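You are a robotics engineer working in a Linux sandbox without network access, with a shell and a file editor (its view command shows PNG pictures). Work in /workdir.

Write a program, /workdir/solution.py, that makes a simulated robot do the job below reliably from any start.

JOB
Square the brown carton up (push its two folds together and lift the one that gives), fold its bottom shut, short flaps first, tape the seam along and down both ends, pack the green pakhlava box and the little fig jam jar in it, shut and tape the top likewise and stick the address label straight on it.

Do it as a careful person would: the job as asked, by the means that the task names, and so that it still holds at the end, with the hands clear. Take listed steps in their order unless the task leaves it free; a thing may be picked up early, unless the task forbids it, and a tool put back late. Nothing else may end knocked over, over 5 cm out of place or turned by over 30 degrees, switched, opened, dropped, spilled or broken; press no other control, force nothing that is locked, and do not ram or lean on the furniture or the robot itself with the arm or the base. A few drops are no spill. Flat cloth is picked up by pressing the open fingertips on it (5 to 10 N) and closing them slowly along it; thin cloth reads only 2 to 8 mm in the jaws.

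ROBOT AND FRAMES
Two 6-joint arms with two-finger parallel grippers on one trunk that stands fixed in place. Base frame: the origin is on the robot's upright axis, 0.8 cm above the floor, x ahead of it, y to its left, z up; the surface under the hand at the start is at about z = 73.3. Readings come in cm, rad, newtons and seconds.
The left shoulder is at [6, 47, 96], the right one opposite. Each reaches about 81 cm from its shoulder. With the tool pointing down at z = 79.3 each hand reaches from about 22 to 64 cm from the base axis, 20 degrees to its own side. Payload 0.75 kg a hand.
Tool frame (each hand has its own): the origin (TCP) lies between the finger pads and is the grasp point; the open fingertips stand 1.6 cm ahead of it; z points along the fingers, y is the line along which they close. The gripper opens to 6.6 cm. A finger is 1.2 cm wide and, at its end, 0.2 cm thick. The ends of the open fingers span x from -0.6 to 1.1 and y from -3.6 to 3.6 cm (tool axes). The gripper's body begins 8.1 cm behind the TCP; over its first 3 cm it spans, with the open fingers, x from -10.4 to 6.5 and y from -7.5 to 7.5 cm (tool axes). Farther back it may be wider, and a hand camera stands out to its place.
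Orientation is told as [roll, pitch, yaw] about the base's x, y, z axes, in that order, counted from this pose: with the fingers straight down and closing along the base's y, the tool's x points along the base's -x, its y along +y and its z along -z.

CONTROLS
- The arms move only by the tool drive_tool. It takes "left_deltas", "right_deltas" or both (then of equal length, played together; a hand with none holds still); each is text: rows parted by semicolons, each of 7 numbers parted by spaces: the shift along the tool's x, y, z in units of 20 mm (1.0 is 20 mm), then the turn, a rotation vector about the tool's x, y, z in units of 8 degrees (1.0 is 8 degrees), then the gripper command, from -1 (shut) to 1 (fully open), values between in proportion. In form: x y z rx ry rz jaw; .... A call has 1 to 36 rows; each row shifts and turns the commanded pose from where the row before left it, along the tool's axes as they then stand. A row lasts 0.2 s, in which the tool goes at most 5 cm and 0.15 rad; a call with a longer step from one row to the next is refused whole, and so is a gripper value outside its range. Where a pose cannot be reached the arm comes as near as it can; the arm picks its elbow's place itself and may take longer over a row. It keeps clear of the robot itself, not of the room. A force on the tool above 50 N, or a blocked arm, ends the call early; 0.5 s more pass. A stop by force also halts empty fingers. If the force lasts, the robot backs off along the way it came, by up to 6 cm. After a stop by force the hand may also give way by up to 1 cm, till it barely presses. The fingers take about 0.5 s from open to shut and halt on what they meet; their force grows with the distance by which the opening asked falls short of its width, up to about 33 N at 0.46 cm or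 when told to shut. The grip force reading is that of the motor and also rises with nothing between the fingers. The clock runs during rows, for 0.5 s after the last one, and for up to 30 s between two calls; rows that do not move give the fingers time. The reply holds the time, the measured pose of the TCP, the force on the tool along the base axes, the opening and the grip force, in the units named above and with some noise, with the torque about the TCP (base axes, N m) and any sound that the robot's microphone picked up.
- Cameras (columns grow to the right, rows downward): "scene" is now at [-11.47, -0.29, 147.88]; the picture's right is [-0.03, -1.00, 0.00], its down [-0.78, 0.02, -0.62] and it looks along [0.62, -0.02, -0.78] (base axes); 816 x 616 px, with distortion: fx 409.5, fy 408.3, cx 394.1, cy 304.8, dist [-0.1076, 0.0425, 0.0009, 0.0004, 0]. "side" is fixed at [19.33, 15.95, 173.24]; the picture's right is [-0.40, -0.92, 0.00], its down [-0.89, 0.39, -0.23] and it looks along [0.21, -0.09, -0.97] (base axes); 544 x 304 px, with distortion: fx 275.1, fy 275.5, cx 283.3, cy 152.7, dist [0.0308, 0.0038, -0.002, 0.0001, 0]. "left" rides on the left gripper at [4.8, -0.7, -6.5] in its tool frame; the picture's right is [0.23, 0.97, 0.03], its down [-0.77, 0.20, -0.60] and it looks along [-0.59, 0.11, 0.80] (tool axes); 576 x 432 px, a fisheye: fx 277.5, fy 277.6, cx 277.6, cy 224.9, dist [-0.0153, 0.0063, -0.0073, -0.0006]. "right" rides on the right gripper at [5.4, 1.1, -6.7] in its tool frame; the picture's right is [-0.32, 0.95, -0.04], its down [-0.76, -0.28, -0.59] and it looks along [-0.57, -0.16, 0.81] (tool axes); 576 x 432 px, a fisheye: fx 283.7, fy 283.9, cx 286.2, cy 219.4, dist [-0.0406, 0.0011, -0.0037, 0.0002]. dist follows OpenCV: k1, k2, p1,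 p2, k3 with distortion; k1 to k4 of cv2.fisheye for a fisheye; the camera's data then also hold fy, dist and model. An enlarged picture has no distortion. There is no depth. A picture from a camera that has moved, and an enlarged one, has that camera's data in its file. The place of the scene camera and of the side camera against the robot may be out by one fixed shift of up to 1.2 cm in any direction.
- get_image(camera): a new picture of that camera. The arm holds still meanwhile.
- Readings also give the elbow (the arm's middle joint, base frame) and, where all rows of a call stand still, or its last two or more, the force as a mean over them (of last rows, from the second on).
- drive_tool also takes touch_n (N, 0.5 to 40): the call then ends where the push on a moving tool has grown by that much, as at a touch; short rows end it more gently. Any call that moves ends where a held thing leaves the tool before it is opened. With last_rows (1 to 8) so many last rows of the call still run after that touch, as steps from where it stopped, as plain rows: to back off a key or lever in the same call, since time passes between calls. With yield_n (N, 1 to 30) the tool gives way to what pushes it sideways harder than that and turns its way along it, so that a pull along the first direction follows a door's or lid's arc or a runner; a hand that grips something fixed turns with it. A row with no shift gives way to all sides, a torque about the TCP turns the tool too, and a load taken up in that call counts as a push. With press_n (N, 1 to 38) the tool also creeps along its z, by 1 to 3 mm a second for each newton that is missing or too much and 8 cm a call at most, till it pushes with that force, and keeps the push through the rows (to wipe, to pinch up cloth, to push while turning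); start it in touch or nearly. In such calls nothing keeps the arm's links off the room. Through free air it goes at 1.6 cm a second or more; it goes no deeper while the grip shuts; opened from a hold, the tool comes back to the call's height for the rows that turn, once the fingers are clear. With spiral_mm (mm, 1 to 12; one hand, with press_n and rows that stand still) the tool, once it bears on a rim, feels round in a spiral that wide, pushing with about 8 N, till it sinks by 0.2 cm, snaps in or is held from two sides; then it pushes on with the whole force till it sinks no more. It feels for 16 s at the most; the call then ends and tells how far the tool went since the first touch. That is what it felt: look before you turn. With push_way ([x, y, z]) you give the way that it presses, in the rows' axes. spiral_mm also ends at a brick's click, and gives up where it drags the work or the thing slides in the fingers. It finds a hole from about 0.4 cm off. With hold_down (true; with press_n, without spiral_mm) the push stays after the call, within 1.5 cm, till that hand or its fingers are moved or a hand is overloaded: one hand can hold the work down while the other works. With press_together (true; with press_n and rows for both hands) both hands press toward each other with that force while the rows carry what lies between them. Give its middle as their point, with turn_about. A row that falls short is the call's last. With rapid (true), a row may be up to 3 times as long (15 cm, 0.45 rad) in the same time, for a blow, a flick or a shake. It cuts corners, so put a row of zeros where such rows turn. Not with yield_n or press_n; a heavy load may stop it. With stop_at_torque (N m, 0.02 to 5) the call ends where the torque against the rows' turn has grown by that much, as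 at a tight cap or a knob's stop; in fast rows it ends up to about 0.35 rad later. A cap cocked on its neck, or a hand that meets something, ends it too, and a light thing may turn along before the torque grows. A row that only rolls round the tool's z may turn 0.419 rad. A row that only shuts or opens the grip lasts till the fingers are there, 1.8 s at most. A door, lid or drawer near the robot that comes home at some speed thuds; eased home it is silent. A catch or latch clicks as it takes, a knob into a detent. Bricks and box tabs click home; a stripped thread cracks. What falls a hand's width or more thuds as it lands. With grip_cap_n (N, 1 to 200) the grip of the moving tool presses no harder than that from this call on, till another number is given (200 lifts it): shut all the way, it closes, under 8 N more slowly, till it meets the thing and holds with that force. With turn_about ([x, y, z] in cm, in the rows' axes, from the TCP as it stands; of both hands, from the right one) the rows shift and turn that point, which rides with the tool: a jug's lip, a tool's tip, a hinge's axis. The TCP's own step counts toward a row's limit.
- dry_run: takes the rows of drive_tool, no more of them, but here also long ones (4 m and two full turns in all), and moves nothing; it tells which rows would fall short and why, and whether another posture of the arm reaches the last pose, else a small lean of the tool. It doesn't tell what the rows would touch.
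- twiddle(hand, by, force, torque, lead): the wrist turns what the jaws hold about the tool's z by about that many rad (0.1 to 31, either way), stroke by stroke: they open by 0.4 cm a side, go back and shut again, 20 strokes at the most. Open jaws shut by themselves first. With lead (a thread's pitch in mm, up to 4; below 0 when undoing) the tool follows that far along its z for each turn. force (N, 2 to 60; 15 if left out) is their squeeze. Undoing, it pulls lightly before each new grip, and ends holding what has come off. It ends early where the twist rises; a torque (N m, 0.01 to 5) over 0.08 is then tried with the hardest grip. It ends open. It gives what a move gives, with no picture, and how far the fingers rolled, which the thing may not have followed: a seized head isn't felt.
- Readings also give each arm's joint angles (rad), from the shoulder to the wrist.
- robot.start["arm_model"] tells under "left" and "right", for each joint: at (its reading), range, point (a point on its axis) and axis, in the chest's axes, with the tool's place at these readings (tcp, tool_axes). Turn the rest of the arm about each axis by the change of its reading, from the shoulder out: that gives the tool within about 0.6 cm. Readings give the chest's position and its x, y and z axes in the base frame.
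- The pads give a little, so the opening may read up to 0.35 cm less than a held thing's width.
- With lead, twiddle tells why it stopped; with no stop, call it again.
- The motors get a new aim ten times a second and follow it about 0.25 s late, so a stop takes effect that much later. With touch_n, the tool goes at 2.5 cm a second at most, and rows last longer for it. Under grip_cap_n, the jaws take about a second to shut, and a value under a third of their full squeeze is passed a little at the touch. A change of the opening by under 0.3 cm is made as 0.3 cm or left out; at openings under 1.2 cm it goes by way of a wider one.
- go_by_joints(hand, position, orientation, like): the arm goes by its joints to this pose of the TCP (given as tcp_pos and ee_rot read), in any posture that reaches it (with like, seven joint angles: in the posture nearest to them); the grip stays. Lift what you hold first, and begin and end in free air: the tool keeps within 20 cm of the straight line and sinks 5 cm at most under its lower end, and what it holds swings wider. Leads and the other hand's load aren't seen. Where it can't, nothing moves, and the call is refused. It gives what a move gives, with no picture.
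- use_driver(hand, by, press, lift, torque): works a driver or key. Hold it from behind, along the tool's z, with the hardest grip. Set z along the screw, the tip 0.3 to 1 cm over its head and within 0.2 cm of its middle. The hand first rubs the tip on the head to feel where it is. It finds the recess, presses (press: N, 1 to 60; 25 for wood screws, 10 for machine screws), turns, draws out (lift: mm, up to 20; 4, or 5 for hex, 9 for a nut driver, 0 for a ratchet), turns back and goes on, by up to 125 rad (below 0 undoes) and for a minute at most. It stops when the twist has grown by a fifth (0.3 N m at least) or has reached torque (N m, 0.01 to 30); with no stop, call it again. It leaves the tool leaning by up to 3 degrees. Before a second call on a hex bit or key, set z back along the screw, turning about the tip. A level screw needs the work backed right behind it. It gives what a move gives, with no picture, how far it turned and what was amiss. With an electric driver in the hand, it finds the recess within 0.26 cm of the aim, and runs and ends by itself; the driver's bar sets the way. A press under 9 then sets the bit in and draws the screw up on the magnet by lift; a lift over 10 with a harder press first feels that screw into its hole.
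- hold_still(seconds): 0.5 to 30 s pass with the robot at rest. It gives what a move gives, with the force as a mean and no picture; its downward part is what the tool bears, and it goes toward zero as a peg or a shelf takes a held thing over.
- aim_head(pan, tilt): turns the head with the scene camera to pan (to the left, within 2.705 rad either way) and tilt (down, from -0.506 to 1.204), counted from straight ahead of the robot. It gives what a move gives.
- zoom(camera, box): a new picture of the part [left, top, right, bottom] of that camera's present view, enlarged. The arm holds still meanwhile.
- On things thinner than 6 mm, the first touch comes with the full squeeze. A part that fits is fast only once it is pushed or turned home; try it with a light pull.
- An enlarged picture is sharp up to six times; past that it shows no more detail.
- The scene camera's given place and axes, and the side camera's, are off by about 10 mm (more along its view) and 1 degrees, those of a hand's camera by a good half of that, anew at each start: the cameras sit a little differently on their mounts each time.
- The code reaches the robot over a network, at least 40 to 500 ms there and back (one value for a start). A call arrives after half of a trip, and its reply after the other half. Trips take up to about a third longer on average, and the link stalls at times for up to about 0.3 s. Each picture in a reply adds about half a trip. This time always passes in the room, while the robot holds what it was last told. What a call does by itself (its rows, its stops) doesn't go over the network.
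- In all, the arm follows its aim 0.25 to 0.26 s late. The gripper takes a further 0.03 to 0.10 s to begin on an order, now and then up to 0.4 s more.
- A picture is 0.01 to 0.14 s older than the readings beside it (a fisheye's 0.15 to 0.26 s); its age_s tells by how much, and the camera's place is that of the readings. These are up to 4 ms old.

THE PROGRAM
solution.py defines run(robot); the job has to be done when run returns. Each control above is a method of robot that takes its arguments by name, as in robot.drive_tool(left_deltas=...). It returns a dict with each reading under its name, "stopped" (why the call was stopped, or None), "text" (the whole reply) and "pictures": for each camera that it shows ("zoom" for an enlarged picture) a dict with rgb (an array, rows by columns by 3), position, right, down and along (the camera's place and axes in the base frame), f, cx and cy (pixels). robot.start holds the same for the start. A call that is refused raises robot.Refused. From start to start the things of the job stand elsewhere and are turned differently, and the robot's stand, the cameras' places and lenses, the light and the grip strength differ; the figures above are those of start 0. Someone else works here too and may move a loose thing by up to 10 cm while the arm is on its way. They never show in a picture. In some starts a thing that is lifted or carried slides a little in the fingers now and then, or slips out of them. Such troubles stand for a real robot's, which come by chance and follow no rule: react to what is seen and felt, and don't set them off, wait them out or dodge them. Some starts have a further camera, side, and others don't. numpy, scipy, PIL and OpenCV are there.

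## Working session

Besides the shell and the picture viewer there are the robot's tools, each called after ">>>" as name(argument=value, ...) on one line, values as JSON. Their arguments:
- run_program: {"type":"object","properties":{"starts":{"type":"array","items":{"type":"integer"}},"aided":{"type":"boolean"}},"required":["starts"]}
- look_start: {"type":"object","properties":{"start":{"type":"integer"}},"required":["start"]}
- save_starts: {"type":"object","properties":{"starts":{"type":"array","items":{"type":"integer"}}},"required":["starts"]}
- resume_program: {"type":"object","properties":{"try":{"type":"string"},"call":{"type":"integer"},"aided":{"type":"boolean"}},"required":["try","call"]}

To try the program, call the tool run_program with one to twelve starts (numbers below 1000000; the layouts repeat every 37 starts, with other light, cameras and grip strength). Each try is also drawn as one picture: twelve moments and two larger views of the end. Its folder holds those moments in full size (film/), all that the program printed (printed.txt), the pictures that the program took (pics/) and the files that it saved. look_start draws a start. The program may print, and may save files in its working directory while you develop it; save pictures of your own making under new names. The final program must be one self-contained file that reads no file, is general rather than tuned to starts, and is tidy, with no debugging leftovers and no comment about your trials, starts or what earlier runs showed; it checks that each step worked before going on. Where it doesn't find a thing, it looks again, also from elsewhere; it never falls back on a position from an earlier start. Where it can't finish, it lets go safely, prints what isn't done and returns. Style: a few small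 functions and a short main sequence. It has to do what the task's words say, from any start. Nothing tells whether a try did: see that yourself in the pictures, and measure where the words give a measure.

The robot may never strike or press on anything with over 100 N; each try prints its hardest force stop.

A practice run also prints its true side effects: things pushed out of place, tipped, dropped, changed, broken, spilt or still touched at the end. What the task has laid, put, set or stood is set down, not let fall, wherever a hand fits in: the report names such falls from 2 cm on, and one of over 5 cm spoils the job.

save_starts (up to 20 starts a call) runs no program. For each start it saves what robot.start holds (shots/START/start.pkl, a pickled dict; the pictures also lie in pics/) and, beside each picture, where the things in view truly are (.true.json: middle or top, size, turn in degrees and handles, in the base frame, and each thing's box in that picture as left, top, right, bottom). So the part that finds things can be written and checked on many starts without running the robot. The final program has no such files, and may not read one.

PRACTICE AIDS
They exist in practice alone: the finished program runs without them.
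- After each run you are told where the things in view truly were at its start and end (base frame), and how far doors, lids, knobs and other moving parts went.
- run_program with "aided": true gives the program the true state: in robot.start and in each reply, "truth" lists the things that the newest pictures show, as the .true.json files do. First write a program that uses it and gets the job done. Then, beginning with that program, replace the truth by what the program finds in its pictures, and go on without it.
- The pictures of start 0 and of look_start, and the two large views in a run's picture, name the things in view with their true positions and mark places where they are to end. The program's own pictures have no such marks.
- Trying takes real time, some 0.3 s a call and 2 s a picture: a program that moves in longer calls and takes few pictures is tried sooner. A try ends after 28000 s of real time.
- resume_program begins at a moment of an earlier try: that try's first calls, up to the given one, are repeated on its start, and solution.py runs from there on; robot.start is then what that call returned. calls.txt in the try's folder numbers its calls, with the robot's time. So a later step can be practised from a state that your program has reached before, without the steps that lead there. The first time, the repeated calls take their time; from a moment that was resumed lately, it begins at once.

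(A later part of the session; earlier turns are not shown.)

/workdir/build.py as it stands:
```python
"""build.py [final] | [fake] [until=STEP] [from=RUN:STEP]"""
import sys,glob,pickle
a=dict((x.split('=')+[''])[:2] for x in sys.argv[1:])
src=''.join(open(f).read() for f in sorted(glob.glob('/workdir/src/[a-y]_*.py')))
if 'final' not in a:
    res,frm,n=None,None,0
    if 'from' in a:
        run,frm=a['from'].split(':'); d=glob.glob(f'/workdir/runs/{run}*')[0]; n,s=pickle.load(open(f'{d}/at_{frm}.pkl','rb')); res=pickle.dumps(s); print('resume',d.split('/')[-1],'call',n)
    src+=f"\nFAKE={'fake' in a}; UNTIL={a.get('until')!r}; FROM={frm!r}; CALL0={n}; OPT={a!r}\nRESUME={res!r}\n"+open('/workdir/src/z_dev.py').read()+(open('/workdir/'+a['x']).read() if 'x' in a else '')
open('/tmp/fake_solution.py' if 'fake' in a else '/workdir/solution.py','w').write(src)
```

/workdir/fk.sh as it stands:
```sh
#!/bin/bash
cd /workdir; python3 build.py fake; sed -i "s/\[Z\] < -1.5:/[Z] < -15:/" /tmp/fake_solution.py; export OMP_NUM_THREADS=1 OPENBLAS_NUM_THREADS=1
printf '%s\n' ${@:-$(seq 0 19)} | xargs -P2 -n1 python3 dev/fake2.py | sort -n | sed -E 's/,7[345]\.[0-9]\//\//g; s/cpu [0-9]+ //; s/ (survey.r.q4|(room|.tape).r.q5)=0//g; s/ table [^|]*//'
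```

>>> resume_program(try="092_start44", call=65, aided=true)

```text
start 44: the program ran to its end; ended at 321 s after 86 calls; force stops 0; side effects: none; picture: runs/104_start44/film.png
truly, at the start (base frame, cm): brown carton middle [40.5, -2.8, 73.3], turned -82.0 degrees; green pakhlava box middle [43.0, 35.0, 74.8], turned -2.0 degrees; brown carton inside top [36.1, -3.4, 81.0], turned -82.0 degrees; little fig jam jar middle [39.4, 21.6, 75.8], turned -87.0 degrees; address label middle [59.7, 35.5, 80.6], turned -117.0 degrees; brown carton left bottom flap middle [31.6, -0.4, 74.0], turned to 0.0 degrees (shut 90.0, open 0.0); brown carton front bottom flap middle [31.7, -3.9, 73.3], turned to 0.0 degrees (shut 90.0, open 0.0); label feeder middle [62.0, 34.3, 76.9], turned -117.0 degrees; brown carton left wall middle [40.0, 0.7, 74.0], turned to 2.0 degrees (shut 90.0, open 0.0); brown carton back bottom flap middle [33.7, -18.8, 74.2], turned to 0.0 degrees (shut 90.0, open 0.0); brown carton left top flap middle [48.5, 1.9, 74.0], turned to 0.0 degrees (shut 90.0, open 0.0); brown carton back wall middle [42.5, -17.6, 74.2], turned to 178.0 degrees (shut 90.0, open 0.0); brown carton front top flap middle [49.3, -1.6, 73.3], turned to 0.0 degrees (shut 90.0, open 0.0); brown carton back top flap middle [51.3, -16.4, 74.2], turned to 0.0 degrees (shut 90.0, open 0.0)
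truly, at the end (base frame, cm): brown carton middle [40.7, -12.8, 73.3], turned -77.0 degrees; green pakhlava box middle [43.0, 35.0, 74.8], turned -2.0 degrees; brown carton inside top [36.4, -13.8, 81.0], turned -77.0 degrees; little fig jam jar middle [39.4, 21.6, 75.8], turned -87.0 degrees; address label middle [59.7, 35.5, 80.6], turned -117.0 degrees; brown carton back wall middle [40.7, -12.5, 88.7], turned to 88.8 degrees (shut 90.0, open 0.0); brown carton right wall middle [43.1, -23.5, 81.0], turned to 91.2 degrees (shut 90.0, open 0.0); brown carton left wall middle [38.3, -1.7, 81.0], turned to 91.2 degrees (shut 90.0, open 0.0); brown carton right top flap middle [51.4, -21.7, 81.0], turned to -0.0 degrees (shut 90.0, open 0.0); brown carton back top flap middle [49.3, -10.5, 88.7], turned to 0.2 degrees (shut 90.0, open 0.0); brown carton right bottom flap middle [34.9, -25.4, 81.0], turned to -0.0 degrees (shut 90.0, open 0.0); brown carton left top flap middle [46.6, 0.1, 81.0], turned to -0.0 degrees (shut 90.0, open 0.0); brown carton back bottom flap middle [32.0, -14.4, 88.7], turned to 0.2 degrees (shut 90.0, open 0.0); brown carton left bottom flap middle [30.0, -3.6, 81.0], turned to -0.0 degrees (shut 90.0, open 0.0); brown carton front top flap middle [49.4, -10.8, 73.3], turned to 0.0 degrees (shut 90.0, open 0.0); brown carton front bottom flap middle [32.1, -14.7, 73.3], turned to 0.0 degrees (shut 90.0, open 0.0)
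truly, parts that move: brown carton left bottom flap turns from 90 (shut) to 0 (open) degrees: 0 at the start, 0 to 0 on the way, -0 at the end; brown carton front bottom flap turns from 90 (shut) to 0 (open) degrees: 0 at the start, 0 to 0 on the way, 0 at the end; brown carton left wall turns from 90 (shut) to 0 (open) degrees: 2 at the start, 2 to 135 on the way, 91.2 at the end; brown carton back bottom flap turns from 90 (shut) to 0 (open) degrees: 0 at the start, 0 to 0.2 on the way, 0.2 at the end; brown carton left top flap turns from 90 (shut) to 0 (open) degrees: 0 at the start, 0 to 0 on the way, -0 at the end; brown carton back wall turns from 90 (shut) to 0 (open) degrees: 178 at the start, 45 to 178 on the way, 88.8 at the end; brown carton front top flap turns from 90 (shut) to 0 (open) degrees: 0 at the start, 0 to 0 on the way, 0 at the end; brown carton back top flap turns from 90 (shut) to 0 (open) degrees: 0 at the start, 0 to 0.2 on the way, 0.2 at the end
```

```bash
cd /workdir && cut -c1-150 runs/104_start44/log.txt | sed -n 27,150p | grep -v "rise\|travel" | uniq -f2
```

```text
  . 86 open_to:1071 l e=0.1,0.2,-0.3 r1 F=6,-4,-7 w2.9 r e=0.1,-0.1,-0.2 r1 F=-5,-4,20 w3.3
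    chord 24.69
      87 1.7,1.1,0.0/1 wl=94 wr=93
  . 88 open_to:1071 l e=0.2,0.2,-0.3 r1 F=6,-4,-7 w2.9 r e=0.1,0.0,-0.2 r1 F=-4,-4,19 w3.3
    chord 24.46
      89 1.6,1.1,0.0/2 wl=95 wr=95
  . 90 _x:1661 r e=-0.0,-0.0,0.1 r0 F=-8,2,1 w3.5
      91 4.1,1.4,0.0/0 wl=40 wr=40
RETRY None
      93 4.1,1.4,0.0/0 wl=40 wr=40
  96 SEE carton s q1.43 41.9,-16.4,73.3/-82 d 4.1,0.7,0.0/1 v 38 err -0.7,-0.1/0.4 wl=40 wr=40
  97 SEE carton s q1.42 41.8,-16.4,73.3/-81 d -0.0,-0.0,0.0/0 v 38 err -0.7,-0.1/0.6 wl=40 wr=40
      99 0.1,0.7,0.0/-1 wl=40 wr=40
  100 SEE carton s q1.39 41.9,-16.4,73.3/-81 d 0.0,0.0,0.0/0 v 38 err -0.7,-0.1/0.6 wl=40 wr=40
  rooms best_drift 2 3.0,2.7,6.5,5.9
  . 101 open_carton:1092 l e=-0.3,0.1,0.0 r0 F=-2,3,16 w0.0
      102 0.0,0.7,0.0/-1 wl=40 wr=40
  . 105 open_carton:1096 r e=0.2,-0.4,0.0 r0 F=-7,-5,2 w3.5
      106 -0.7,0.7,0.0/-1 wl=33 wr=33
  . 107 open_to:1071 l e=-0.2,-0.0,-0.1 r0 F=4,-1,-0 w0.0 r e=-0.1,0.2,0.0 r1 F=1,-1,-5 w3.5
    chord 32.10
      108 -3.2,0.6,0.0/-2 wl=62 wr=62
  . 109 open_to:1071 l e=0.0,0.1,-0.3 r0 F=6,-5,-8 w3.0 r e=0.1,-0.1,-0.3 r0 F=-6,-3,17 w3.3
    chord 24.66
      110 -4.7,0.2,0.0/1 wl=94 wr=94
  . 111 open_to:1071 l e=0.1,0.2,-0.2 r0 F=5,-4,-7 w3.0 r e=-0.0,0.0,-0.3 r0 F=-4,-3,19 w3.3
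    chord 24.36
      112 -4.9,0.2,0.0/1 wl=95 wr=95
  . 113 _x:1661 r e=0.1,-0.1,0.1 r0 F=-8,2,1 w3.5
      114 4.0,0.3,0.0/0 wl=43 wr=43
RETRY None
      116 4.0,0.3,0.0/0 wl=43 wr=43
  119 SEE carton s q1.36 41.2,-16.1,73.3/-80 d 3.9,-0.6,0.0/1 v 42 err -0.9,-0.1/0.5 wl=43 wr=43
  120 SEE carton s q1.37 41.2,-16.1,73.3/-80 d -0.0,0.0,0.0/0 v 42 err -0.9,-0.1/0.6 wl=43 wr=43
      122 0.1,0.9,0.0/-1 wl=43 wr=43
  123 SEE carton s q1.29 41.4,-16.1,73.3/-80 d 0.0,0.1,0.0/0 v 41 err -0.8,-0.1/1.0 wl=43 wr=43
  rooms best_drift 2 3.2,2.7,6.5,6.4
  . 124 open_carton:1092 l e=-0.3,0.2,-0.1 r1 F=-4,5,15 w0.0
      125 0.1,0.8,0.0/-1 wl=43 wr=43
  . 128 open_carton:1096 r e=0.3,-0.4,0.1 r0 F=-8,-6,2 w3.5
      129 -0.6,1.0,0.0/0 wl=36 wr=36
  . 130 open_to:1071 l e=-0.3,-0.1,0.1 r0 F=-2,5,3 w0.0 r e=-0.1,0.1,0.0 r1 F=-1,-2,-4 w3.5
    chord 32.13
      131 -2.9,0.7,0.0/-1 wl=61 wr=61
  . 132 open_to:1071 l e=-0.3,-0.1,-0.3 r0 F=7,-7,-9 w3.0 r e=-0.0,0.2,-0.2 r0 F=-6,-3,19 w3.3
    chord 24.31
      133 -5.7,0.1,0.0/2 dz1.3 tilt 8 wl=101 wr=101
  . 134 open_to:1071 l e=-0.2,0.0,-0.2 r0 F=-1,2,-7 w3.0 r e=-0.1,0.3,-0.3 r0 F=-2,0,16 w3.3
    chord 24.57
      135 -4.4,0.0,0.0/2 wl=95 wr=95
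  . 136 bend_past_square:1108 l e=-0.4,-0.0,-0.1 r1 F=0,0,21 w3.0
      137 -0.3,0.2,0.0/2 wl=93 wr=93
  . 138 bend_past_square:1110 r e=-0.1,-0.0,-0.2 r1 F=2,-1,6 w4.9
      139 -0.1,-0.1,0.0/2 wl=93 wr=93
  . 140 bend_past_square:1111 l e=0.0,-0.1,-0.1 r0 F=8,-8,-2 w3.0 r e=-0.1,0.3,-0.3 r0 F=5,1,17 w4.9
      141 -0.3,-0.1,0.0/2 wl=95 wr=95
  . 142 bend_past_square:1112 r e=-0.1,-0.2,-0.2 r1 F=-6,-4,7 w5.0
      143 -4.4,0.1,0.0/2 wl=135 wr=135
  . 144 bend_past_square:1113
      145 -4.4,0.1,0.0/2 wl=135 wr=135
  . 146 bend_past_square:1114 r e=-0.0,0.0,-0.1 r0 F=9,4,-4 w5.0
      147 0.4,-0.1,0.0/3 wl=91 wr=91
  150 SEE carton s q1.28 39.5,-12.7,73.3/-78 d 0.2,-1.2,0.0/2 v 93 err -1.1,-0.1/-1.2 wl=91 wr=91
STEP t1 150 t=315
DONE 150 t=315
```

```bash
cd /workdir && cp -r src src_104 && ./fk.sh 2>&1 | cut -c1-170 && python3 build.py
```

```text
0 work 43.0,-14.0/-59 pack 35.8,-2.0/-59 edge 31.5,-5.0/0| DONE 353 t=761 ready.r.q4=0 lay.both.gap=-2.8
1 work 43.0,-16.0/-59 pack 35.8,-4.0/-59 edge 31.5,-5.0/0| DONE 346 t=734 ready.r.q4=0 lay.both.gap=-2.8
2 work 41.5,-12.0/-56 pack 35.9,-3.7/-56 edge 31.4,-5.0/0| DONE 353 t=776 ready.r.q4=0 lay.both.gap=-2.8
3 work 43.0,-14.0/-59 pack 35.8,-2.0/-59 edge 28.4,-5.0/0| DONE 346 t=753 ready.r.q4=0 lay.both.gap=-2.8
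4 work 43.0,-14.0/-59 pack 35.8,-2.0/-59 edge 31.5,-5.0/0| DONE 342 t=742 ready.r.q4=0 jar.l.addre=0.1 lay.both.gap=-2.8
5 work 40.0,-12.0/-56 pack 34.4,-3.7/-56 edge 25.6,-5.0/0| DONE 346 t=743 ready.r.q4=0 square.l.q5=0 jar.l.q3=0 lay.both.gap=-2.8
6 work 43.0,-14.0/-59 pack 35.8,-2.0/-59 edge 31.5,-5.0/0| DONE 341 t=740 ready.r.q4=0 lay.both.gap=-2.8
7 work 43.0,-14.0/-59 pack 35.8,-2.0/-59 edge 28.5,-5.0/0| DONE 346 t=745 ready.r.q4=0 lay.both.gap=-2.8
8 work 40.0,-10.0/-53 pack 34.0,-2.0/-53 edge 27.1,-5.0/0| DONE 348 t=749 ready.r.q4=0 bshort.r.q2=0 blong.r.q2=0 lay.both.gap=-2.8
9 work 43.0,-14.0/-59 pack 35.8,-2.0/-59 edge 27.8,-5.0/0| DONE 346 t=734 ready.r.q4=0 lay.both.gap=-2.8
10 work 40.0,-12.0/-56 pack 34.4,-3.7/-56 edge 29.3,-5.0/0| DONE 350 t=760 ready.r.q4=0 box.l.littl=0.2 lay.both.gap=-2.8
11 work 43.0,-14.0/-59 pack 35.8,-2.0/-59 edge 31.5,-5.0/0| DONE 345 t=719 ready.r.q4=0 survey.l.q2=0 square.l.q1=0 lay.both.gap=-2.8
12 work 40.0,-12.0/-56 pack 34.4,-3.7/-56 edge 28.0,-5.0/0| DONE 345 t=736 ready.r.q4=0 btape.r.q3=0 jar.l.q3=0 ttape.r.q3=0 lay.both.gap=-2.8
13 work 43.0,-14.0/-59 pack 36.8,-3.7/-59 edge 31.5,-5.0/0| DONE 352 t=770 ready.r.q4=0 square.l.q1=0 back.l.q3=0 lay.both.gap=-2.8
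14 work 40.0,-14.0/-59 pack 33.8,-3.7/-59 edge 27.3,-5.0/0| DONE 336 t=729 ready.r.q4=0 back.l.q3=0 lay.both.gap=-2.8
15 work 43.0,-14.0/-59 pack 35.8,-2.0/-59 edge 31.5,-5.0/0| DONE 346 t=749 ready.r.q4=0 lay.both.gap=-2.8
16 work 37.0,-12.0/-53 pack 32.2,-5.6/-53 edge 24.1,-5.0/0| DONE 346 t=741 ready.r.q4=0 square.l.q1=0 lay.both.gap=-2.8
17 work 40.0,-12.0/-56 pack 34.4,-3.7/-56 edge 26.3,-5.0/0| DONE 345 t=729 ready.r.q4=0 lay.both.gap=-2.8
18 work 43.0,-14.0/-59 pack 35.8,-2.0/-59 edge 28.6,-5.0/0| DONE 352 t=763 ready.r.q4=0 lay.both.gap=-2.8
19 work 43.0,-14.0/-59 pack 35.8,-2.0/-59 edge 24.5,-5.0/0| DONE 352 t=777 ready.r.q4=0 btape.r.q3=0 jar.l.q3=0 ttape.r.q3=0 lay.both.gap=-2.8
```

>>> run_program(starts=[38,44,40,42,45,49], aided=true)

```text
start 38: the program ran to its end; ended at 1548 s after 533 calls; force stops 0; side effects: none; picture: runs/105_start38/film.png
truly, at the start (base frame, cm): brown carton middle [42.8, -10.7, 73.9], turned -57.0 degrees; green pakhlava box middle [35.9, 30.3, 75.5], turned 13.0 degrees; brown carton inside top [39.1, -13.1, 81.6], turned -57.0 degrees; little fig jam jar middle [33.2, 11.1, 76.3], turned -67.0 degrees; address label middle [51.0, 21.2, 81.3], turned -85.0 degrees; label feeder middle [53.6, 21.4, 77.5], turned -85.0 degrees; brown carton left bottom flap middle [33.8, -12.4, 74.6], turned to 0.0 degrees (shut 90.0, open 0.0); brown carton front bottom flap middle [35.4, -15.6, 73.9], turned to 0.0 degrees (shut 90.0, open 0.0); brown carton left wall middle [40.9, -7.7, 74.6], turned to 2.0 degrees (shut 90.0, open 0.0); brown carton left top flap middle [48.0, -3.1, 74.6], turned to 0.0 degrees (shut 90.0, open 0.0); brown carton back bottom flap middle [43.7, -28.1, 74.8], turned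 to 0.0 degrees (shut 90.0, open 0.0); brown carton front top flap middle [50.2, -5.8, 73.9], turned to 0.0 degrees (shut 90.0, open 0.0); brown carton back wall middle [51.1, -23.2, 74.8], turned to 178.0 degrees (shut 90.0, open 0.0); brown carton back top flap middle [58.5, -18.3, 74.8], turned to 0.0 degrees (shut 90.0, open 0.0)
truly, at the end (base frame, cm): brown carton middle [48.4, -7.1, 79.0], turned -52.0 degrees; green pakhlava box middle [40.3, -8.8, 76.2], turned -53.0 degrees; brown carton inside top [42.4, -11.8, 74.5], turned -52.0 degrees; little fig jam jar middle [47.0, -17.4, 77.0], turned -91.0 degrees; address label middle [42.7, -13.6, 84.2], turned -146.0 degrees; brown carton right top flap middle [46.9, -17.6, 83.7], turned to 90.0 degrees (shut 90.0, open 0.0); label feeder middle [53.6, 21.4, 77.5], turned -85.0 degrees; brown carton back top flap middle [39.3, -14.2, 84.0], turned to 90.2 degrees (shut 90.0, open 0.0); brown carton right wall middle [49.3, -20.7, 79.0], turned to 89.8 degrees (shut 90.0, open 0.0); red tape gun middle [55.5, -45.6, 76.6], turned -25.0 degrees; brown carton back wall middle [36.3, -16.6, 79.0], turned to 90.2 degrees (shut 90.0, open 0.0); brown carton front top flap middle [45.4, -9.4, 84.0], turned to 90.3 degrees (shut 90.0, open 0.0); brown carton left top flap middle [37.9, -6.0, 83.7], turned to 90.0 degrees (shut 90.0, open 0.0); brown carton back bottom flap middle [39.3, -14.2, 73.9], turned to 90.0 degrees (shut 90.0, open 0.0); brown carton left wall middle [35.5, -3.0, 79.0], turned to 89.8 degrees (shut 90.0, open 0.0); brown carton front bottom flap middle [45.4, -9.4, 73.9], turned to 90.0 degrees (shut 90.0, open 0.0)
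truly, parts that move: brown carton left bottom flap turns from 90 (shut) to 0 (open) degrees: 0 at the start, 0 to 115.4 on the way, 89.7 at the end; brown carton front bottom flap turns from 90 (shut) to 0 (open) degrees: 0 at the start, 0 to 90.3 on the way, 90 at the end; brown carton left wall turns from 90 (shut) to 0 (open) degrees: 2 at the start, 2 to 135 on the way, 89.8 at the end; brown carton left top flap turns from 90 (shut) to 0 (open) degrees: 0 at the start, 0 to 117.4 on the way, 90 at the end; brown carton back bottom flap turns from 90 (shut) to 0 (open) degrees: 0 at the start, -0.9 to 90.3 on the way, 90 at the end; brown carton front top flap turns from 90 (shut) to 0 (open) degrees: 0 at the start, -39.9 to 90.3 on the way, 90.3 at the end; brown carton back wall turns from 90 (shut) to 0 (open) degrees: 178 at the start, 45 to 178 on the way, 90.2 at the end; brown carton back top flap turns from 90 (shut) to 0 (open) degrees: 0 at the start, -32.7 to 90.3 on the way, 90.2 at the end

start 44: the program ran to its end; ended at 1045 s after 381 calls; force stops 0; side effects: none; picture: runs/105_start44/film.png
truly, at the start (base frame, cm): brown carton middle [40.5, -2.8, 73.3], turned -82.0 degrees; green pakhlava box middle [43.0, 35.0, 74.8], turned -2.0 degrees; brown carton inside top [36.1, -3.4, 81.0], turned -82.0 degrees; little fig jam jar middle [39.4, 21.6, 75.8], turned -87.0 degrees; address label middle [59.7, 35.5, 80.6], turned -117.0 degrees; brown carton left bottom flap middle [31.6, -0.4, 74.0], turned to 0.0 degrees (shut 90.0, open 0.0); brown carton front bottom flap middle [31.7, -3.9, 73.3], turned to 0.0 degrees (shut 90.0, open 0.0); label feeder middle [62.0, 34.3, 76.9], turned -117.0 degrees;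 brown carton left wall middle [40.0, 0.7, 74.0], turned to 2.0 degrees (shut 90.0, open 0.0); brown carton back bottom flap middle [33.7, -18.8, 74.2], turned to 0.0 degrees (shut 90.0, open 0.0); brown carton left top flap middle [48.5, 1.9, 74.0], turned to 0.0 degrees (shut 90.0, open 0.0); brown carton back wall middle [42.5, -17.6, 74.2], turned to 178.0 degrees (shut 90.0, open 0.0); brown carton front top flap middle [49.3, -1.6, 73.3], turned to 0.0 degrees (shut 90.0, open 0.0); brown carton back top flap middle [51.3, -16.4, 74.2], turned to 0.0 degrees (shut 90.0, open 0.0)
truly, at the end (base frame, cm): brown carton middle [50.3, -4.4, 78.4], turned -55.0 degrees; green pakhlava box middle [42.6, -6.1, 75.5], turned -56.0 degrees; brown carton inside top [44.0, -8.8, 73.9], turned -55.0 degrees; little fig jam jar middle [47.8, -14.4, 76.5], turned -100.0 degrees; address label middle [47.1, -10.9, 83.6], turned -146.0 degrees; brown carton right top flap middle [48.2, -14.8, 83.0], turned to 90.0 degrees (shut 90.0, open 0.0); red tape gun middle [55.4, -42.4, 76.0], turned 50.0 degrees; brown carton right wall middle [50.4, -18.0, 78.4], turned to 89.8 degrees (shut 90.0, open 0.0); brown carton back top flap middle [40.9, -11.0, 83.4], turned to 90.2 degrees (shut 90.0, open 0.0); label feeder middle [62.0, 34.3, 76.9], turned -116.0 degrees; brown carton back wall middle [37.7, -13.2, 78.4], turned to 90.2 degrees (shut 90.0, open 0.0); brown carton front top flap middle [47.2, -6.6, 83.4], turned to 90.3 degrees (shut 90.0, open 0.0); brown carton left top flap middle [39.8, -2.7, 83.0], turned to 90.0 degrees (shut 90.0, open 0.0); brown carton left wall middle [37.7, 0.4, 78.4], turned to 89.8 degrees (shut 90.0, open 0.0); brown carton back bottom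 flap middle [40.9, -11.0, 73.3], turned to 90.0 degrees (shut 90.0, open 0.0)
truly, parts that move: brown carton left bottom flap turns from 90 (shut) to 0 (open) degrees: 0 at the start, 0 to 113.7 on the way, 89.7 at the end; brown carton front bottom flap turns from 90 (shut) to 0 (open) degrees: 0 at the start, -0.5 to 90.3 on the way, 90 at the end; brown carton left wall turns from 90 (shut) to 0 (open) degrees: 2 at the start, 2 to 135 on the way, 89.8 at the end; brown carton back bottom flap turns from 90 (shut) to 0 (open) degrees: 0 at the start, -0.7 to 90.3 on the way, 90 at the end; brown carton left top flap turns from 90 (shut) to 0 (open) degrees: 0 at the start, 0 to 114.8 on the way, 90 at the end; brown carton back wall turns from 90 (shut) to 0 (open) degrees: 178 at the start, 45 to 178 on the way, 90.2 at the end; brown carton front top flap turns from 90 (shut) to 0 (open) degrees: 0 at the start, -34.4 to 90.3 on the way, 90.3 at the end; brown carton back top flap turns from 90 (shut) to 0 (open) degrees: 0 at the start, -35.5 to 90.3 on the way, 90.2 at the end

start 40: the program ran to its end; ended at 1017 s after 371 calls; force stops 0; side effects: none; picture: runs/105_start40/film.png
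truly, at the start (base frame, cm): brown carton middle [39.1, -11.7, 74.3], turned -72.0 degrees; green pakhlava box middle [34.1, 31.5, 75.9], turned -30.0 degrees; brown carton inside top [34.8, -13.1, 82.0], turned -72.0 degrees; little fig jam jar middle [32.5, 20.8, 76.7], turned -97.0 degrees; address label middle [51.8, 21.5, 81.7], turned -56.0 degrees; brown carton left wall middle [38.0, -8.4, 75.0], turned to 2.0 degrees (shut 90.0, open 0.0); brown carton left bottom flap middle [29.9, -10.9, 75.0], turned to 0.0 degrees (shut 90.0, open 0.0); brown carton front bottom flap middle [30.6, -14.4, 74.3], turned to 0.0 degrees (shut 90.0, open 0.0); brown carton left top flap middle [46.1, -5.8, 75.0], turned to 0.0 degrees (shut 90.0, open 0.0); brown carton front top flap middle [47.5, -9.0, 74.3], turned to 0.0 degrees (shut 90.0, open 0.0); brown carton back wall middle [43.6, -26.0, 75.2], turned to 178.0 degrees (shut 90.0, open 0.0); brown carton back bottom flap middle [35.2, -28.7, 75.2], turned to 0.0 degrees (shut 90.0, open 0.0); label feeder middle [54.0, 22.9, 77.9], turned -56.0 degrees; brown carton back top flap middle [52.1, -23.3, 75.2], turned to 0.0 degrees (shut 90.0, open 0.0)
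truly, at the end (base frame, cm): brown carton middle [49.0, -8.1, 79.4], turned -56.0 degrees; green pakhlava box middle [40.5, -9.3, 76.6], turned -56.0 degrees; brown carton inside top [42.6, -12.4, 74.9], turned -56.0 degrees; little fig jam jar middle [46.7, -18.1, 77.4], turned -109.0 degrees; address label middle [45.1, -12.0, 84.7], turned -145.0 degrees; brown carton right top flap middle [46.8, -18.5, 84.1], turned to 90.0 degrees (shut 90.0, open 0.0); brown carton back top flap middle [39.4, -14.5, 84.4], turned to 90.2 degrees (shut 90.0, open 0.0); brown carton right wall middle [48.9, -21.6, 79.4], turned to 90.0 degrees (shut 90.0, open 0.0); label feeder middle [54.0, 22.9, 77.9], turned -56.0 degrees; red tape gun middle [51.8, -48.4, 77.1], turned 36.0 degrees; brown carton back wall middle [36.2, -16.7, 79.4], turned to 90.0 degrees (shut 90.0, open 0.0); brown carton front top flap middle [45.8, -10.2, 84.4], turned to 90.3 degrees (shut 90.0, open 0.0); brown carton left top flap middle [38.5, -6.3, 84.1], turned to 90.0 degrees (shut 90.0, open 0.0); brown carton back bottom flap middle [39.4, -14.5, 74.3], turned to 90.0 degrees (shut 90.0, open 0.0); brown carton front bottom flap middle [45.8, -10.2, 74.3], turned to 90.0 degrees (shut 90.0, open 0.0); brown carton left wall middle [36.3, -3.1, 79.4], turned to 90.0 degrees (shut 90.0, open 0.0)
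truly, parts that move: brown carton left wall turns from 90 (shut) to 0 (open) degrees: 2 at the start, 2 to 135 on the way, 90 at the end; brown carton left bottom flap turns from 90 (shut) to 0 (open) degrees: 0 at the start, 0 to 114.9 on the way, 89.7 at the end; brown carton front bottom flap turns from 90 (shut) to 0 (open) degrees: 0 at the start, -0.2 to 90.3 on the way, 90 at the end; brown carton left top flap turns from 90 (shut) to 0 (open) degrees: 0 at the start, 0 to 115.9 on the way, 90 at the end; brown carton front top flap turns from 90 (shut) to 0 (open) degrees: 0 at the start, -45.2 to 90.3 on the way, 90.3 at the end; brown carton back wall turns from 90 (shut) to 0 (open) degrees: 178 at the start, 45 to 178 on the way, 90 at the end; brown carton back bottom flap turns from 90 (shut) to 0 (open) degrees: 0 at the start, -0.1 to 90.3 on the way, 90 at the end; brown carton back top flap turns from 90 (shut) to 0 (open) degrees: 0 at the start, -32.9 to 90.3 on the way, 90.2 at the end

start 42: the program ran to its end; ended at 1030 s after 384 calls; force stops 0; side effects: none; picture: runs/105_start42/film.png
truly, at the start (base frame, cm): brown carton middle [35.6, -4.4, 74.5], turned -66.0 degrees; green pakhlava box middle [35.6, 29.4, 76.1], turned 17.0 degrees; brown carton inside top [31.5, -6.2, 82.2], turned -66.0 degrees; little fig jam jar middle [32.7, 19.1, 76.9], turned -69.0 degrees; address label middle [50.8, 26.9, 81.9], turned -98.0 degrees; brown carton left wall middle [34.1, -1.2, 75.2], turned to 2.0 degrees (shut 90.0, open 0.0); brown carton left bottom flap middle [26.4, -4.7, 75.2], turned to 0.0 degrees (shut 90.0, open 0.0); brown carton front bottom flap middle [27.5, -8.0, 74.5], turned to 0.0 degrees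 (shut 90.0, open 0.0); brown carton left top flap middle [41.9, 2.3, 75.2], turned to 0.0 degrees (shut 90.0, open 0.0); brown carton front top flap middle [43.7, -0.8, 74.5], turned to 0.0 degrees (shut 90.0, open 0.0); brown carton back wall middle [41.7, -18.1, 75.5], turned to 178.0 degrees (shut 90.0, open 0.0); brown carton back bottom flap middle [33.6, -21.7, 75.5], turned to 0.0 degrees (shut 90.0, open 0.0); brown carton back top flap middle [49.8, -14.4, 75.5], turned to 0.0 degrees (shut 90.0, open 0.0); label feeder middle [53.4, 26.6, 78.1], turned -98.0 degrees
truly, at the end (base frame, cm): brown carton middle [45.8, -6.5, 79.6], turned -54.0 degrees; green pakhlava box middle [37.7, -8.5, 76.8], turned -54.0 degrees; brown carton inside top [39.6, -11.0, 75.2], turned -54.0 degrees; little fig jam jar middle [43.6, -16.8, 77.7], turned -79.0 degrees; address label middle [42.1, -10.1, 84.9], turned -144.0 degrees; red tape gun middle [46.2, -46.4, 77.3], turned 86.0 degrees; brown carton right top flap middle [43.9, -17.0, 84.3], turned to 90.0 degrees (shut 90.0, open 0.0); label feeder middle [53.4, 26.6, 78.1], turned -98.0 degrees; brown carton right wall middle [46.1, -20.1, 79.6], turned to 89.9 degrees (shut 90.0, open 0.0); brown carton back top flap middle [36.4, -13.2, 84.7], turned to 90.3 degrees (shut 90.0, open 0.0); brown carton back wall middle [33.3, -15.5, 79.6], turned to 90.1 degrees (shut 90.0, open 0.0); brown carton front top flap middle [42.7, -8.7, 84.7], turned to 90.3 degrees (shut 90.0, open 0.0); brown carton left top flap middle [35.3, -5.0, 84.3], turned to 90.0 degrees (shut 90.0, open 0.0); brown carton back bottom flap middle [36.4, -13.2, 74.5], turned to 90.0 degrees (shut 90.0, open 0.0); brown carton left wall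 middle [33.1, -1.9, 79.6], turned to 89.9 degrees (shut 90.0, open 0.0); brown carton front bottom flap middle [42.7, -8.7, 74.5], turned to 90.0 degrees (shut 90.0, open 0.0)
truly, parts that move: brown carton left wall turns from 90 (shut) to 0 (open) degrees: 2 at the start, 2 to 135 on the way, 89.9 at the end; brown carton left bottom flap turns from 90 (shut) to 0 (open) degrees: 0 at the start, 0 to 114.8 on the way, 89.7 at the end; brown carton front bottom flap turns from 90 (shut) to 0 (open) degrees: 0 at the start, -1.3 to 90.3 on the way, 90 at the end; brown carton left top flap turns from 90 (shut) to 0 (open) degrees: 0 at the start, 0 to 117.2 on the way, 90 at the end; brown carton front top flap turns from 90 (shut) to 0 (open) degrees: 0 at the start, -34.7 to 90.3 on the way, 90.3 at the end; brown carton back wall turns from 90 (shut) to 0 (open) degrees: 178 at the start, 45 to 178 on the way, 90.1 at the end; brown carton back bottom flap turns from 90 (shut) to 0 (open) degrees: 0 at the start, -0.2 to 90.3 on the way, 90 at the end; brown carton back top flap turns from 90 (shut) to 0 (open) degrees: 0 at the start, -36.2 to 90.3 on the way, 90.3 at the end

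start 45: the program ran to its end; ended at 968 s after 373 calls; force stops 0; side effects: none; picture: runs/105_start45/film.png
truly, at the start (base frame, cm): brown carton middle [39.8, -3.8, 74.9], turned -88.0 degrees; green pakhlava box middle [36.9, 38.0, 76.3], turned 15.0 degrees; brown carton inside top [35.3, -4.0, 82.6], turned -88.0 degrees; little fig jam jar middle [32.2, 27.2, 77.4], turned -66.0 degrees; address label middle [50.0, 28.7, 82.3], turned -108.0 degrees; brown carton left bottom flap middle [31.1, -0.6, 75.6], turned to 0.0 degrees (shut 90.0, open 0.0); brown carton left wall middle [39.6, -0.3, 75.6], turned to 2.0 degrees (shut 90.0, open 0.0); brown carton front bottom flap middle [30.9, -4.1, 74.9], turned to 0.0 degrees (shut 90.0, open 0.0); brown carton left top flap middle [48.1, 0.1, 75.6], turned to 0.0 degrees (shut 90.0, open 0.0); brown carton front top flap middle [48.6, -3.4, 74.9], turned to 0.0 degrees (shut 90.0, open 0.0); brown carton back bottom flap middle [31.5, -19.1, 75.8], turned to 0.0 degrees (shut 90.0, open 0.0); brown carton back wall middle [40.3, -18.8, 75.8], turned to 178.0 degrees (shut 90.0, open 0.0); brown carton back top flap middle [49.2, -18.4, 75.8], turned to 0.0 degrees (shut 90.0, open 0.0); label feeder middle [52.5, 27.9, 78.5], turned -108.0 degrees; red tape gun middle [43.3, -40.3, 77.6], turned 52.0 degrees; carton leaflet middle [74.1, -2.1, 88.0], turned -82.0 degrees
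truly, at the end (base frame, cm): brown carton middle [45.8, -5.5, 80.0], turned -52.0 degrees; green pakhlava box middle [38.0, -7.9, 77.0], turned -51.0 degrees; brown carton inside top [39.8, -10.2, 75.5], turned -52.0 degrees; little fig jam jar middle [44.1, -15.5, 78.1], turned 17.0 degrees; address label middle [42.1, -8.9, 85.3], turned -142.0 degrees; red tape gun middle [43.2, -40.0, 77.6], turned 53.0 degrees; label feeder middle [52.5, 27.9, 78.5], turned -108.0 degrees; brown carton right top flap middle [44.3, -16.0, 84.7], turned to 90.0 degrees (shut 90.0, open 0.0); brown carton right wall middle [46.7, -19.0, 80.0], turned to 89.9 degrees (shut 90.0, open 0.0); brown carton back top flap middle [36.7, -12.6, 85.0], turned to 90.2 degrees (shut 90.0, open 0.0); brown carton back wall middle [33.7, -14.9, 80.0], turned to 90.1 degrees (shut 90.0, open 0.0); brown carton front top flap middle [42.8, -7.8, 85.0], turned to 90.3 degrees (shut 90.0, open 0.0); brown carton left top flap middle [35.2, -4.4, 84.7], turned to 90.0 degrees (shut 90.0, open 0.0); brown carton back bottom flap middle [36.7, -12.6, 74.9], turned to 90.0 degrees (shut 90.0, open 0.0); brown carton left wall middle [32.9, -1.4, 80.0], turned to 89.9 degrees (shut 90.0, open 0.0)
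truly, parts that move: brown carton left bottom flap turns from 90 (shut) to 0 (open) degrees: 0 at the start, 0 to 113.5 on the way, 89.7 at the end; brown carton left wall turns from 90 (shut) to 0 (open) degrees: 2 at the start, 2 to 135 on the way, 89.9 at the end; brown carton front bottom flap turns from 90 (shut) to 0 (open) degrees: 0 at the start, -1.5 to 90.3 on the way, 90 at the end; brown carton left top flap turns from 90 (shut) to 0 (open) degrees: 0 at the start, 0 to 117 on the way, 90 at the end; brown carton front top flap turns from 90 (shut) to 0 (open) degrees: 0 at the start, -38.2 to 90.3 on the way, 90.3 at the end; brown carton back bottom flap turns from 90 (shut) to 0 (open) degrees: 0 at the start, -1.9 to 90.3 on the way, 90 at the end; brown carton back wall turns from 90 (shut) to 0 (open) degrees: 178 at the start, 45 to 178 on the way, 90.1 at the end; brown carton back top flap turns from 90 (shut) to 0 (open) degrees: 0 at the start, -37.5 to 90.3 on the way, 90.2 at the end

start 49: the program ran to its end; ended at 965 s after 380 calls; force stops 0; side effects: none; picture: runs/105_start49/film.png
truly, at the start (base frame, cm): brown carton middle [42.4, 1.2, 74.7], turned -101.0 degrees; green pakhlava box middle [36.1, 36.3, 76.1], turned 7.0 degrees; brown carton inside top [38.0, 2.1, 82.3], turned -101.0 degrees; little fig jam jar middle [35.5, 25.7, 77.1], turned -91.0 degrees; address label middle [51.5, 33.2, 82.0], turned -89.0 degrees; brown carton front bottom flap middle [33.7, 3.0, 74.7], turned to 0.0 degrees (shut 90.0, open 0.0); brown carton left bottom flap middle [34.7, 6.3, 75.3], turned to 0.0 degrees (shut 90.0, open 0.0); brown carton left wall middle [43.1, 4.7, 75.3], turned to 2.0 degrees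 (shut 90.0, open 0.0); brown carton back bottom flap middle [30.8, -11.8, 75.6], turned to 0.0 degrees (shut 90.0, open 0.0); brown carton back wall middle [39.5, -13.5, 75.6], turned to 178.0 degrees (shut 90.0, open 0.0); brown carton left top flap middle [51.4, 3.0, 75.3], turned to 0.0 degrees (shut 90.0, open 0.0); brown carton front top flap middle [51.1, -0.5, 74.7], turned to 0.0 degrees (shut 90.0, open 0.0); brown carton back top flap middle [48.2, -15.2, 75.6], turned to 0.0 degrees (shut 90.0, open 0.0); label feeder middle [54.1, 33.2, 78.2], turned -89.0 degrees; red tape gun middle [46.2, -35.3, 77.4], turned -7.0 degrees; carton leaflet middle [75.9, 0.4, 87.7], turned -89.0 degrees
truly, at the end (base frame, cm): brown carton middle [45.9, -9.5, 79.7], turned -55.0 degrees; green pakhlava box middle [37.9, -11.5, 76.8], turned -55.0 degrees; brown carton inside top [39.6, -14.0, 75.3], turned -55.0 degrees; little fig jam jar middle [43.6, -19.5, 77.8], turned 4.0 degrees; address label middle [42.0, -12.9, 85.0], turned -145.0 degrees; brown carton right top flap middle [43.9, -20.0, 84.4], turned to 90.0 degrees (shut 90.0, open 0.0); red tape gun middle [46.6, -34.8, 77.4], turned -6.0 degrees; brown carton right wall middle [46.1, -23.1, 79.7], turned to 90.0 degrees (shut 90.0, open 0.0); brown carton back top flap middle [36.4, -16.2, 84.8], turned to 90.2 degrees (shut 90.0, open 0.0); label feeder middle [54.1, 33.2, 78.2], turned -89.0 degrees; brown carton front top flap middle [42.8, -11.7, 84.8], turned to 90.3 degrees (shut 90.0, open 0.0); brown carton back wall middle [33.3, -18.4, 79.7], turned to 90.0 degrees (shut 90.0, open 0.0); brown carton left top flap middle [35.3, -7.9, 84.4], turned to 90.0 degrees (shut 90.0, open 0.0); brown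 carton back bottom flap middle [36.4, -16.2, 74.7], turned to 90.0 degrees (shut 90.0, open 0.0); brown carton front bottom flap middle [42.8, -11.7, 74.7], turned to 90.0 degrees (shut 90.0, open 0.0); brown carton left wall middle [33.1, -4.8, 79.7], turned to 90.0 degrees (shut 90.0, open 0.0)
truly, parts that move: brown carton front bottom flap turns from 90 (shut) to 0 (open) degrees: 0 at the start, -6.1 to 90.3 on the way, 90 at the end; brown carton left bottom flap turns from 90 (shut) to 0 (open) degrees: 0 at the start, 0 to 113.7 on the way, 89.7 at the end; brown carton left wall turns from 90 (shut) to 0 (open) degrees: 2 at the start, 2 to 135 on the way, 90 at the end; brown carton back bottom flap turns from 90 (shut) to 0 (open) degrees: 0 at the start, -5 to 90.3 on the way, 90 at the end; brown carton back wall turns from 90 (shut) to 0 (open) degrees: 178 at the start, 45 to 178 on the way, 90 at the end; brown carton left top flap turns from 90 (shut) to 0 (open) degrees: 0 at the start, 0 to 117.6 on the way, 90 at the end; brown carton front top flap turns from 90 (shut) to 0 (open) degrees: 0 at the start, -39.2 to 90.3 on the way, 90.3 at the end; brown carton back top flap turns from 90 (shut) to 0 (open) degrees: 0 at the start, -31.9 to 90.3 on the way, 90.2 at the end
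```

```bash
cd /workdir && cat sm.sh && ./sm.sh 105
```

```text
#!/bin/bash
cd /workdir; python3 dev/sm.py "$@"
== 105_start38 work 43.0,-16.0/-59 pack 35.8,-4.0/-59 edge 26.8,-5.0/5 table 73.77 | q b1.68 j1.18 l1.6 g0.86 c0.88 tape 0.19 err b0.2 j0.2 l0.2 g0.8 c4.7
   views t1@94 carton s 0.46; t3@284 carton s 0.58
   moved t2@274 carton -1.4,-4.7/0; press@525 carton -2.1,1.8/4
    no tape at -8; btape: RETRY the tape does not cover the seam; no tape at -8; btape: RETRY the tape does not cover the seam; no tape at -8; ttape: RETRY the tape does not cover the seam; no tape at -8; ttape: RETRY the tape does not cover the seam; LABEL 3.6,1.4,-4.2 0.99; press: DONE 532 t=1544
== 105_start40 work 43.0,-14.0/-59 pack 35.8,-2.0/-59 edge 24.0,-5.0/4 table 74.26 | q b1.67 j1.33 l1.35 g1.22 c0.72 tape 0.23 err b0.4 j0.4 l0.8 g0.5 c5.1
   views t3@204 carton s 0.62
   moved t1@93 carton 1.5,4.8/1; t2@194 carton -0.9,-4.6/0
    LABEL 0.3,0.9,0.1 0.99; press: DONE 370 t=1013
== 105_start42 work 40.0,-12.0/-56 pack 34.4,-3.7/-56 edge 22.5,-5.0/1 table 74.48 | q b1.65 j1.38 l1.55 g1.11 c1.08 tape 0.22 err b0.3 j0.4 l0.6 g0.6 c7.4
   views t1@93 carton s 0.23; t3@204 carton s 0.67
   moved t2@194 carton -1.1,-4.7/-2
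    back: RETRY a pose was out of reach; LABEL -0.0,0.6,0.1 0.99; press: DONE 383 t=1027
== 105_start44 work 43.0,-14.0/-59 pack 35.8,-2.0/-59 edge 28.6,-5.0/0 table 73.21 | q b1.65 j1.48 l1.42 g1.2 c0.81 tape 0.27 err b1.3 j1.4 l2.2 g2.0 c5.6
   views t1@95 carton s 0.26
   moved square@86 carton -3.0,1.2/16; t2@197 carton -1.4,-4.6/-0; t3@207 carton 1.0,5.0/1; press@373 carton -3.3,1.8/0
    LABEL 1.4,3.3,-0.9 0.99; press: DONE 380 t=1041
== 105_start45 work 40.0,-10.0/-53 pack 34.0,-2.0/-53 edge 23.2,-5.0/-2 table 74.93 | q b1.7 j1.8 l1.55 g1.14 c0.95 tape 0.19 err b0.6 j0.5 l0.8 g1.1 c4.7
   views t1@92 carton s 0.63; t3@203 carton s 0.6
   moved btape@180 carton -0.2,0.7/8; t2@193 carton -1.2,-4.8/-1
    LABEL 0.0,0.2,-0.8 0.94; press: DONE 372 t=965
== 105_start49 work 40.0,-14.0/-56 pack 33.3,-4.1/-56 edge 23.6,-5.0/-0 table 74.53 | q b1.65 j1.78 l1.19 g0.99 c1.07 tape 0.22 err b0.2 j0.5 l0.8 g1.1 c5.5
   views t1@93 carton s 0.53; t3@204 carton s 0.64
   moved t2@194 carton -1.1,-4.8/-2; jar@240 jar -6.2,0.5/0
    LABEL -0.1,0.3,-1.4 0.99; press: DONE 379 t=963
```

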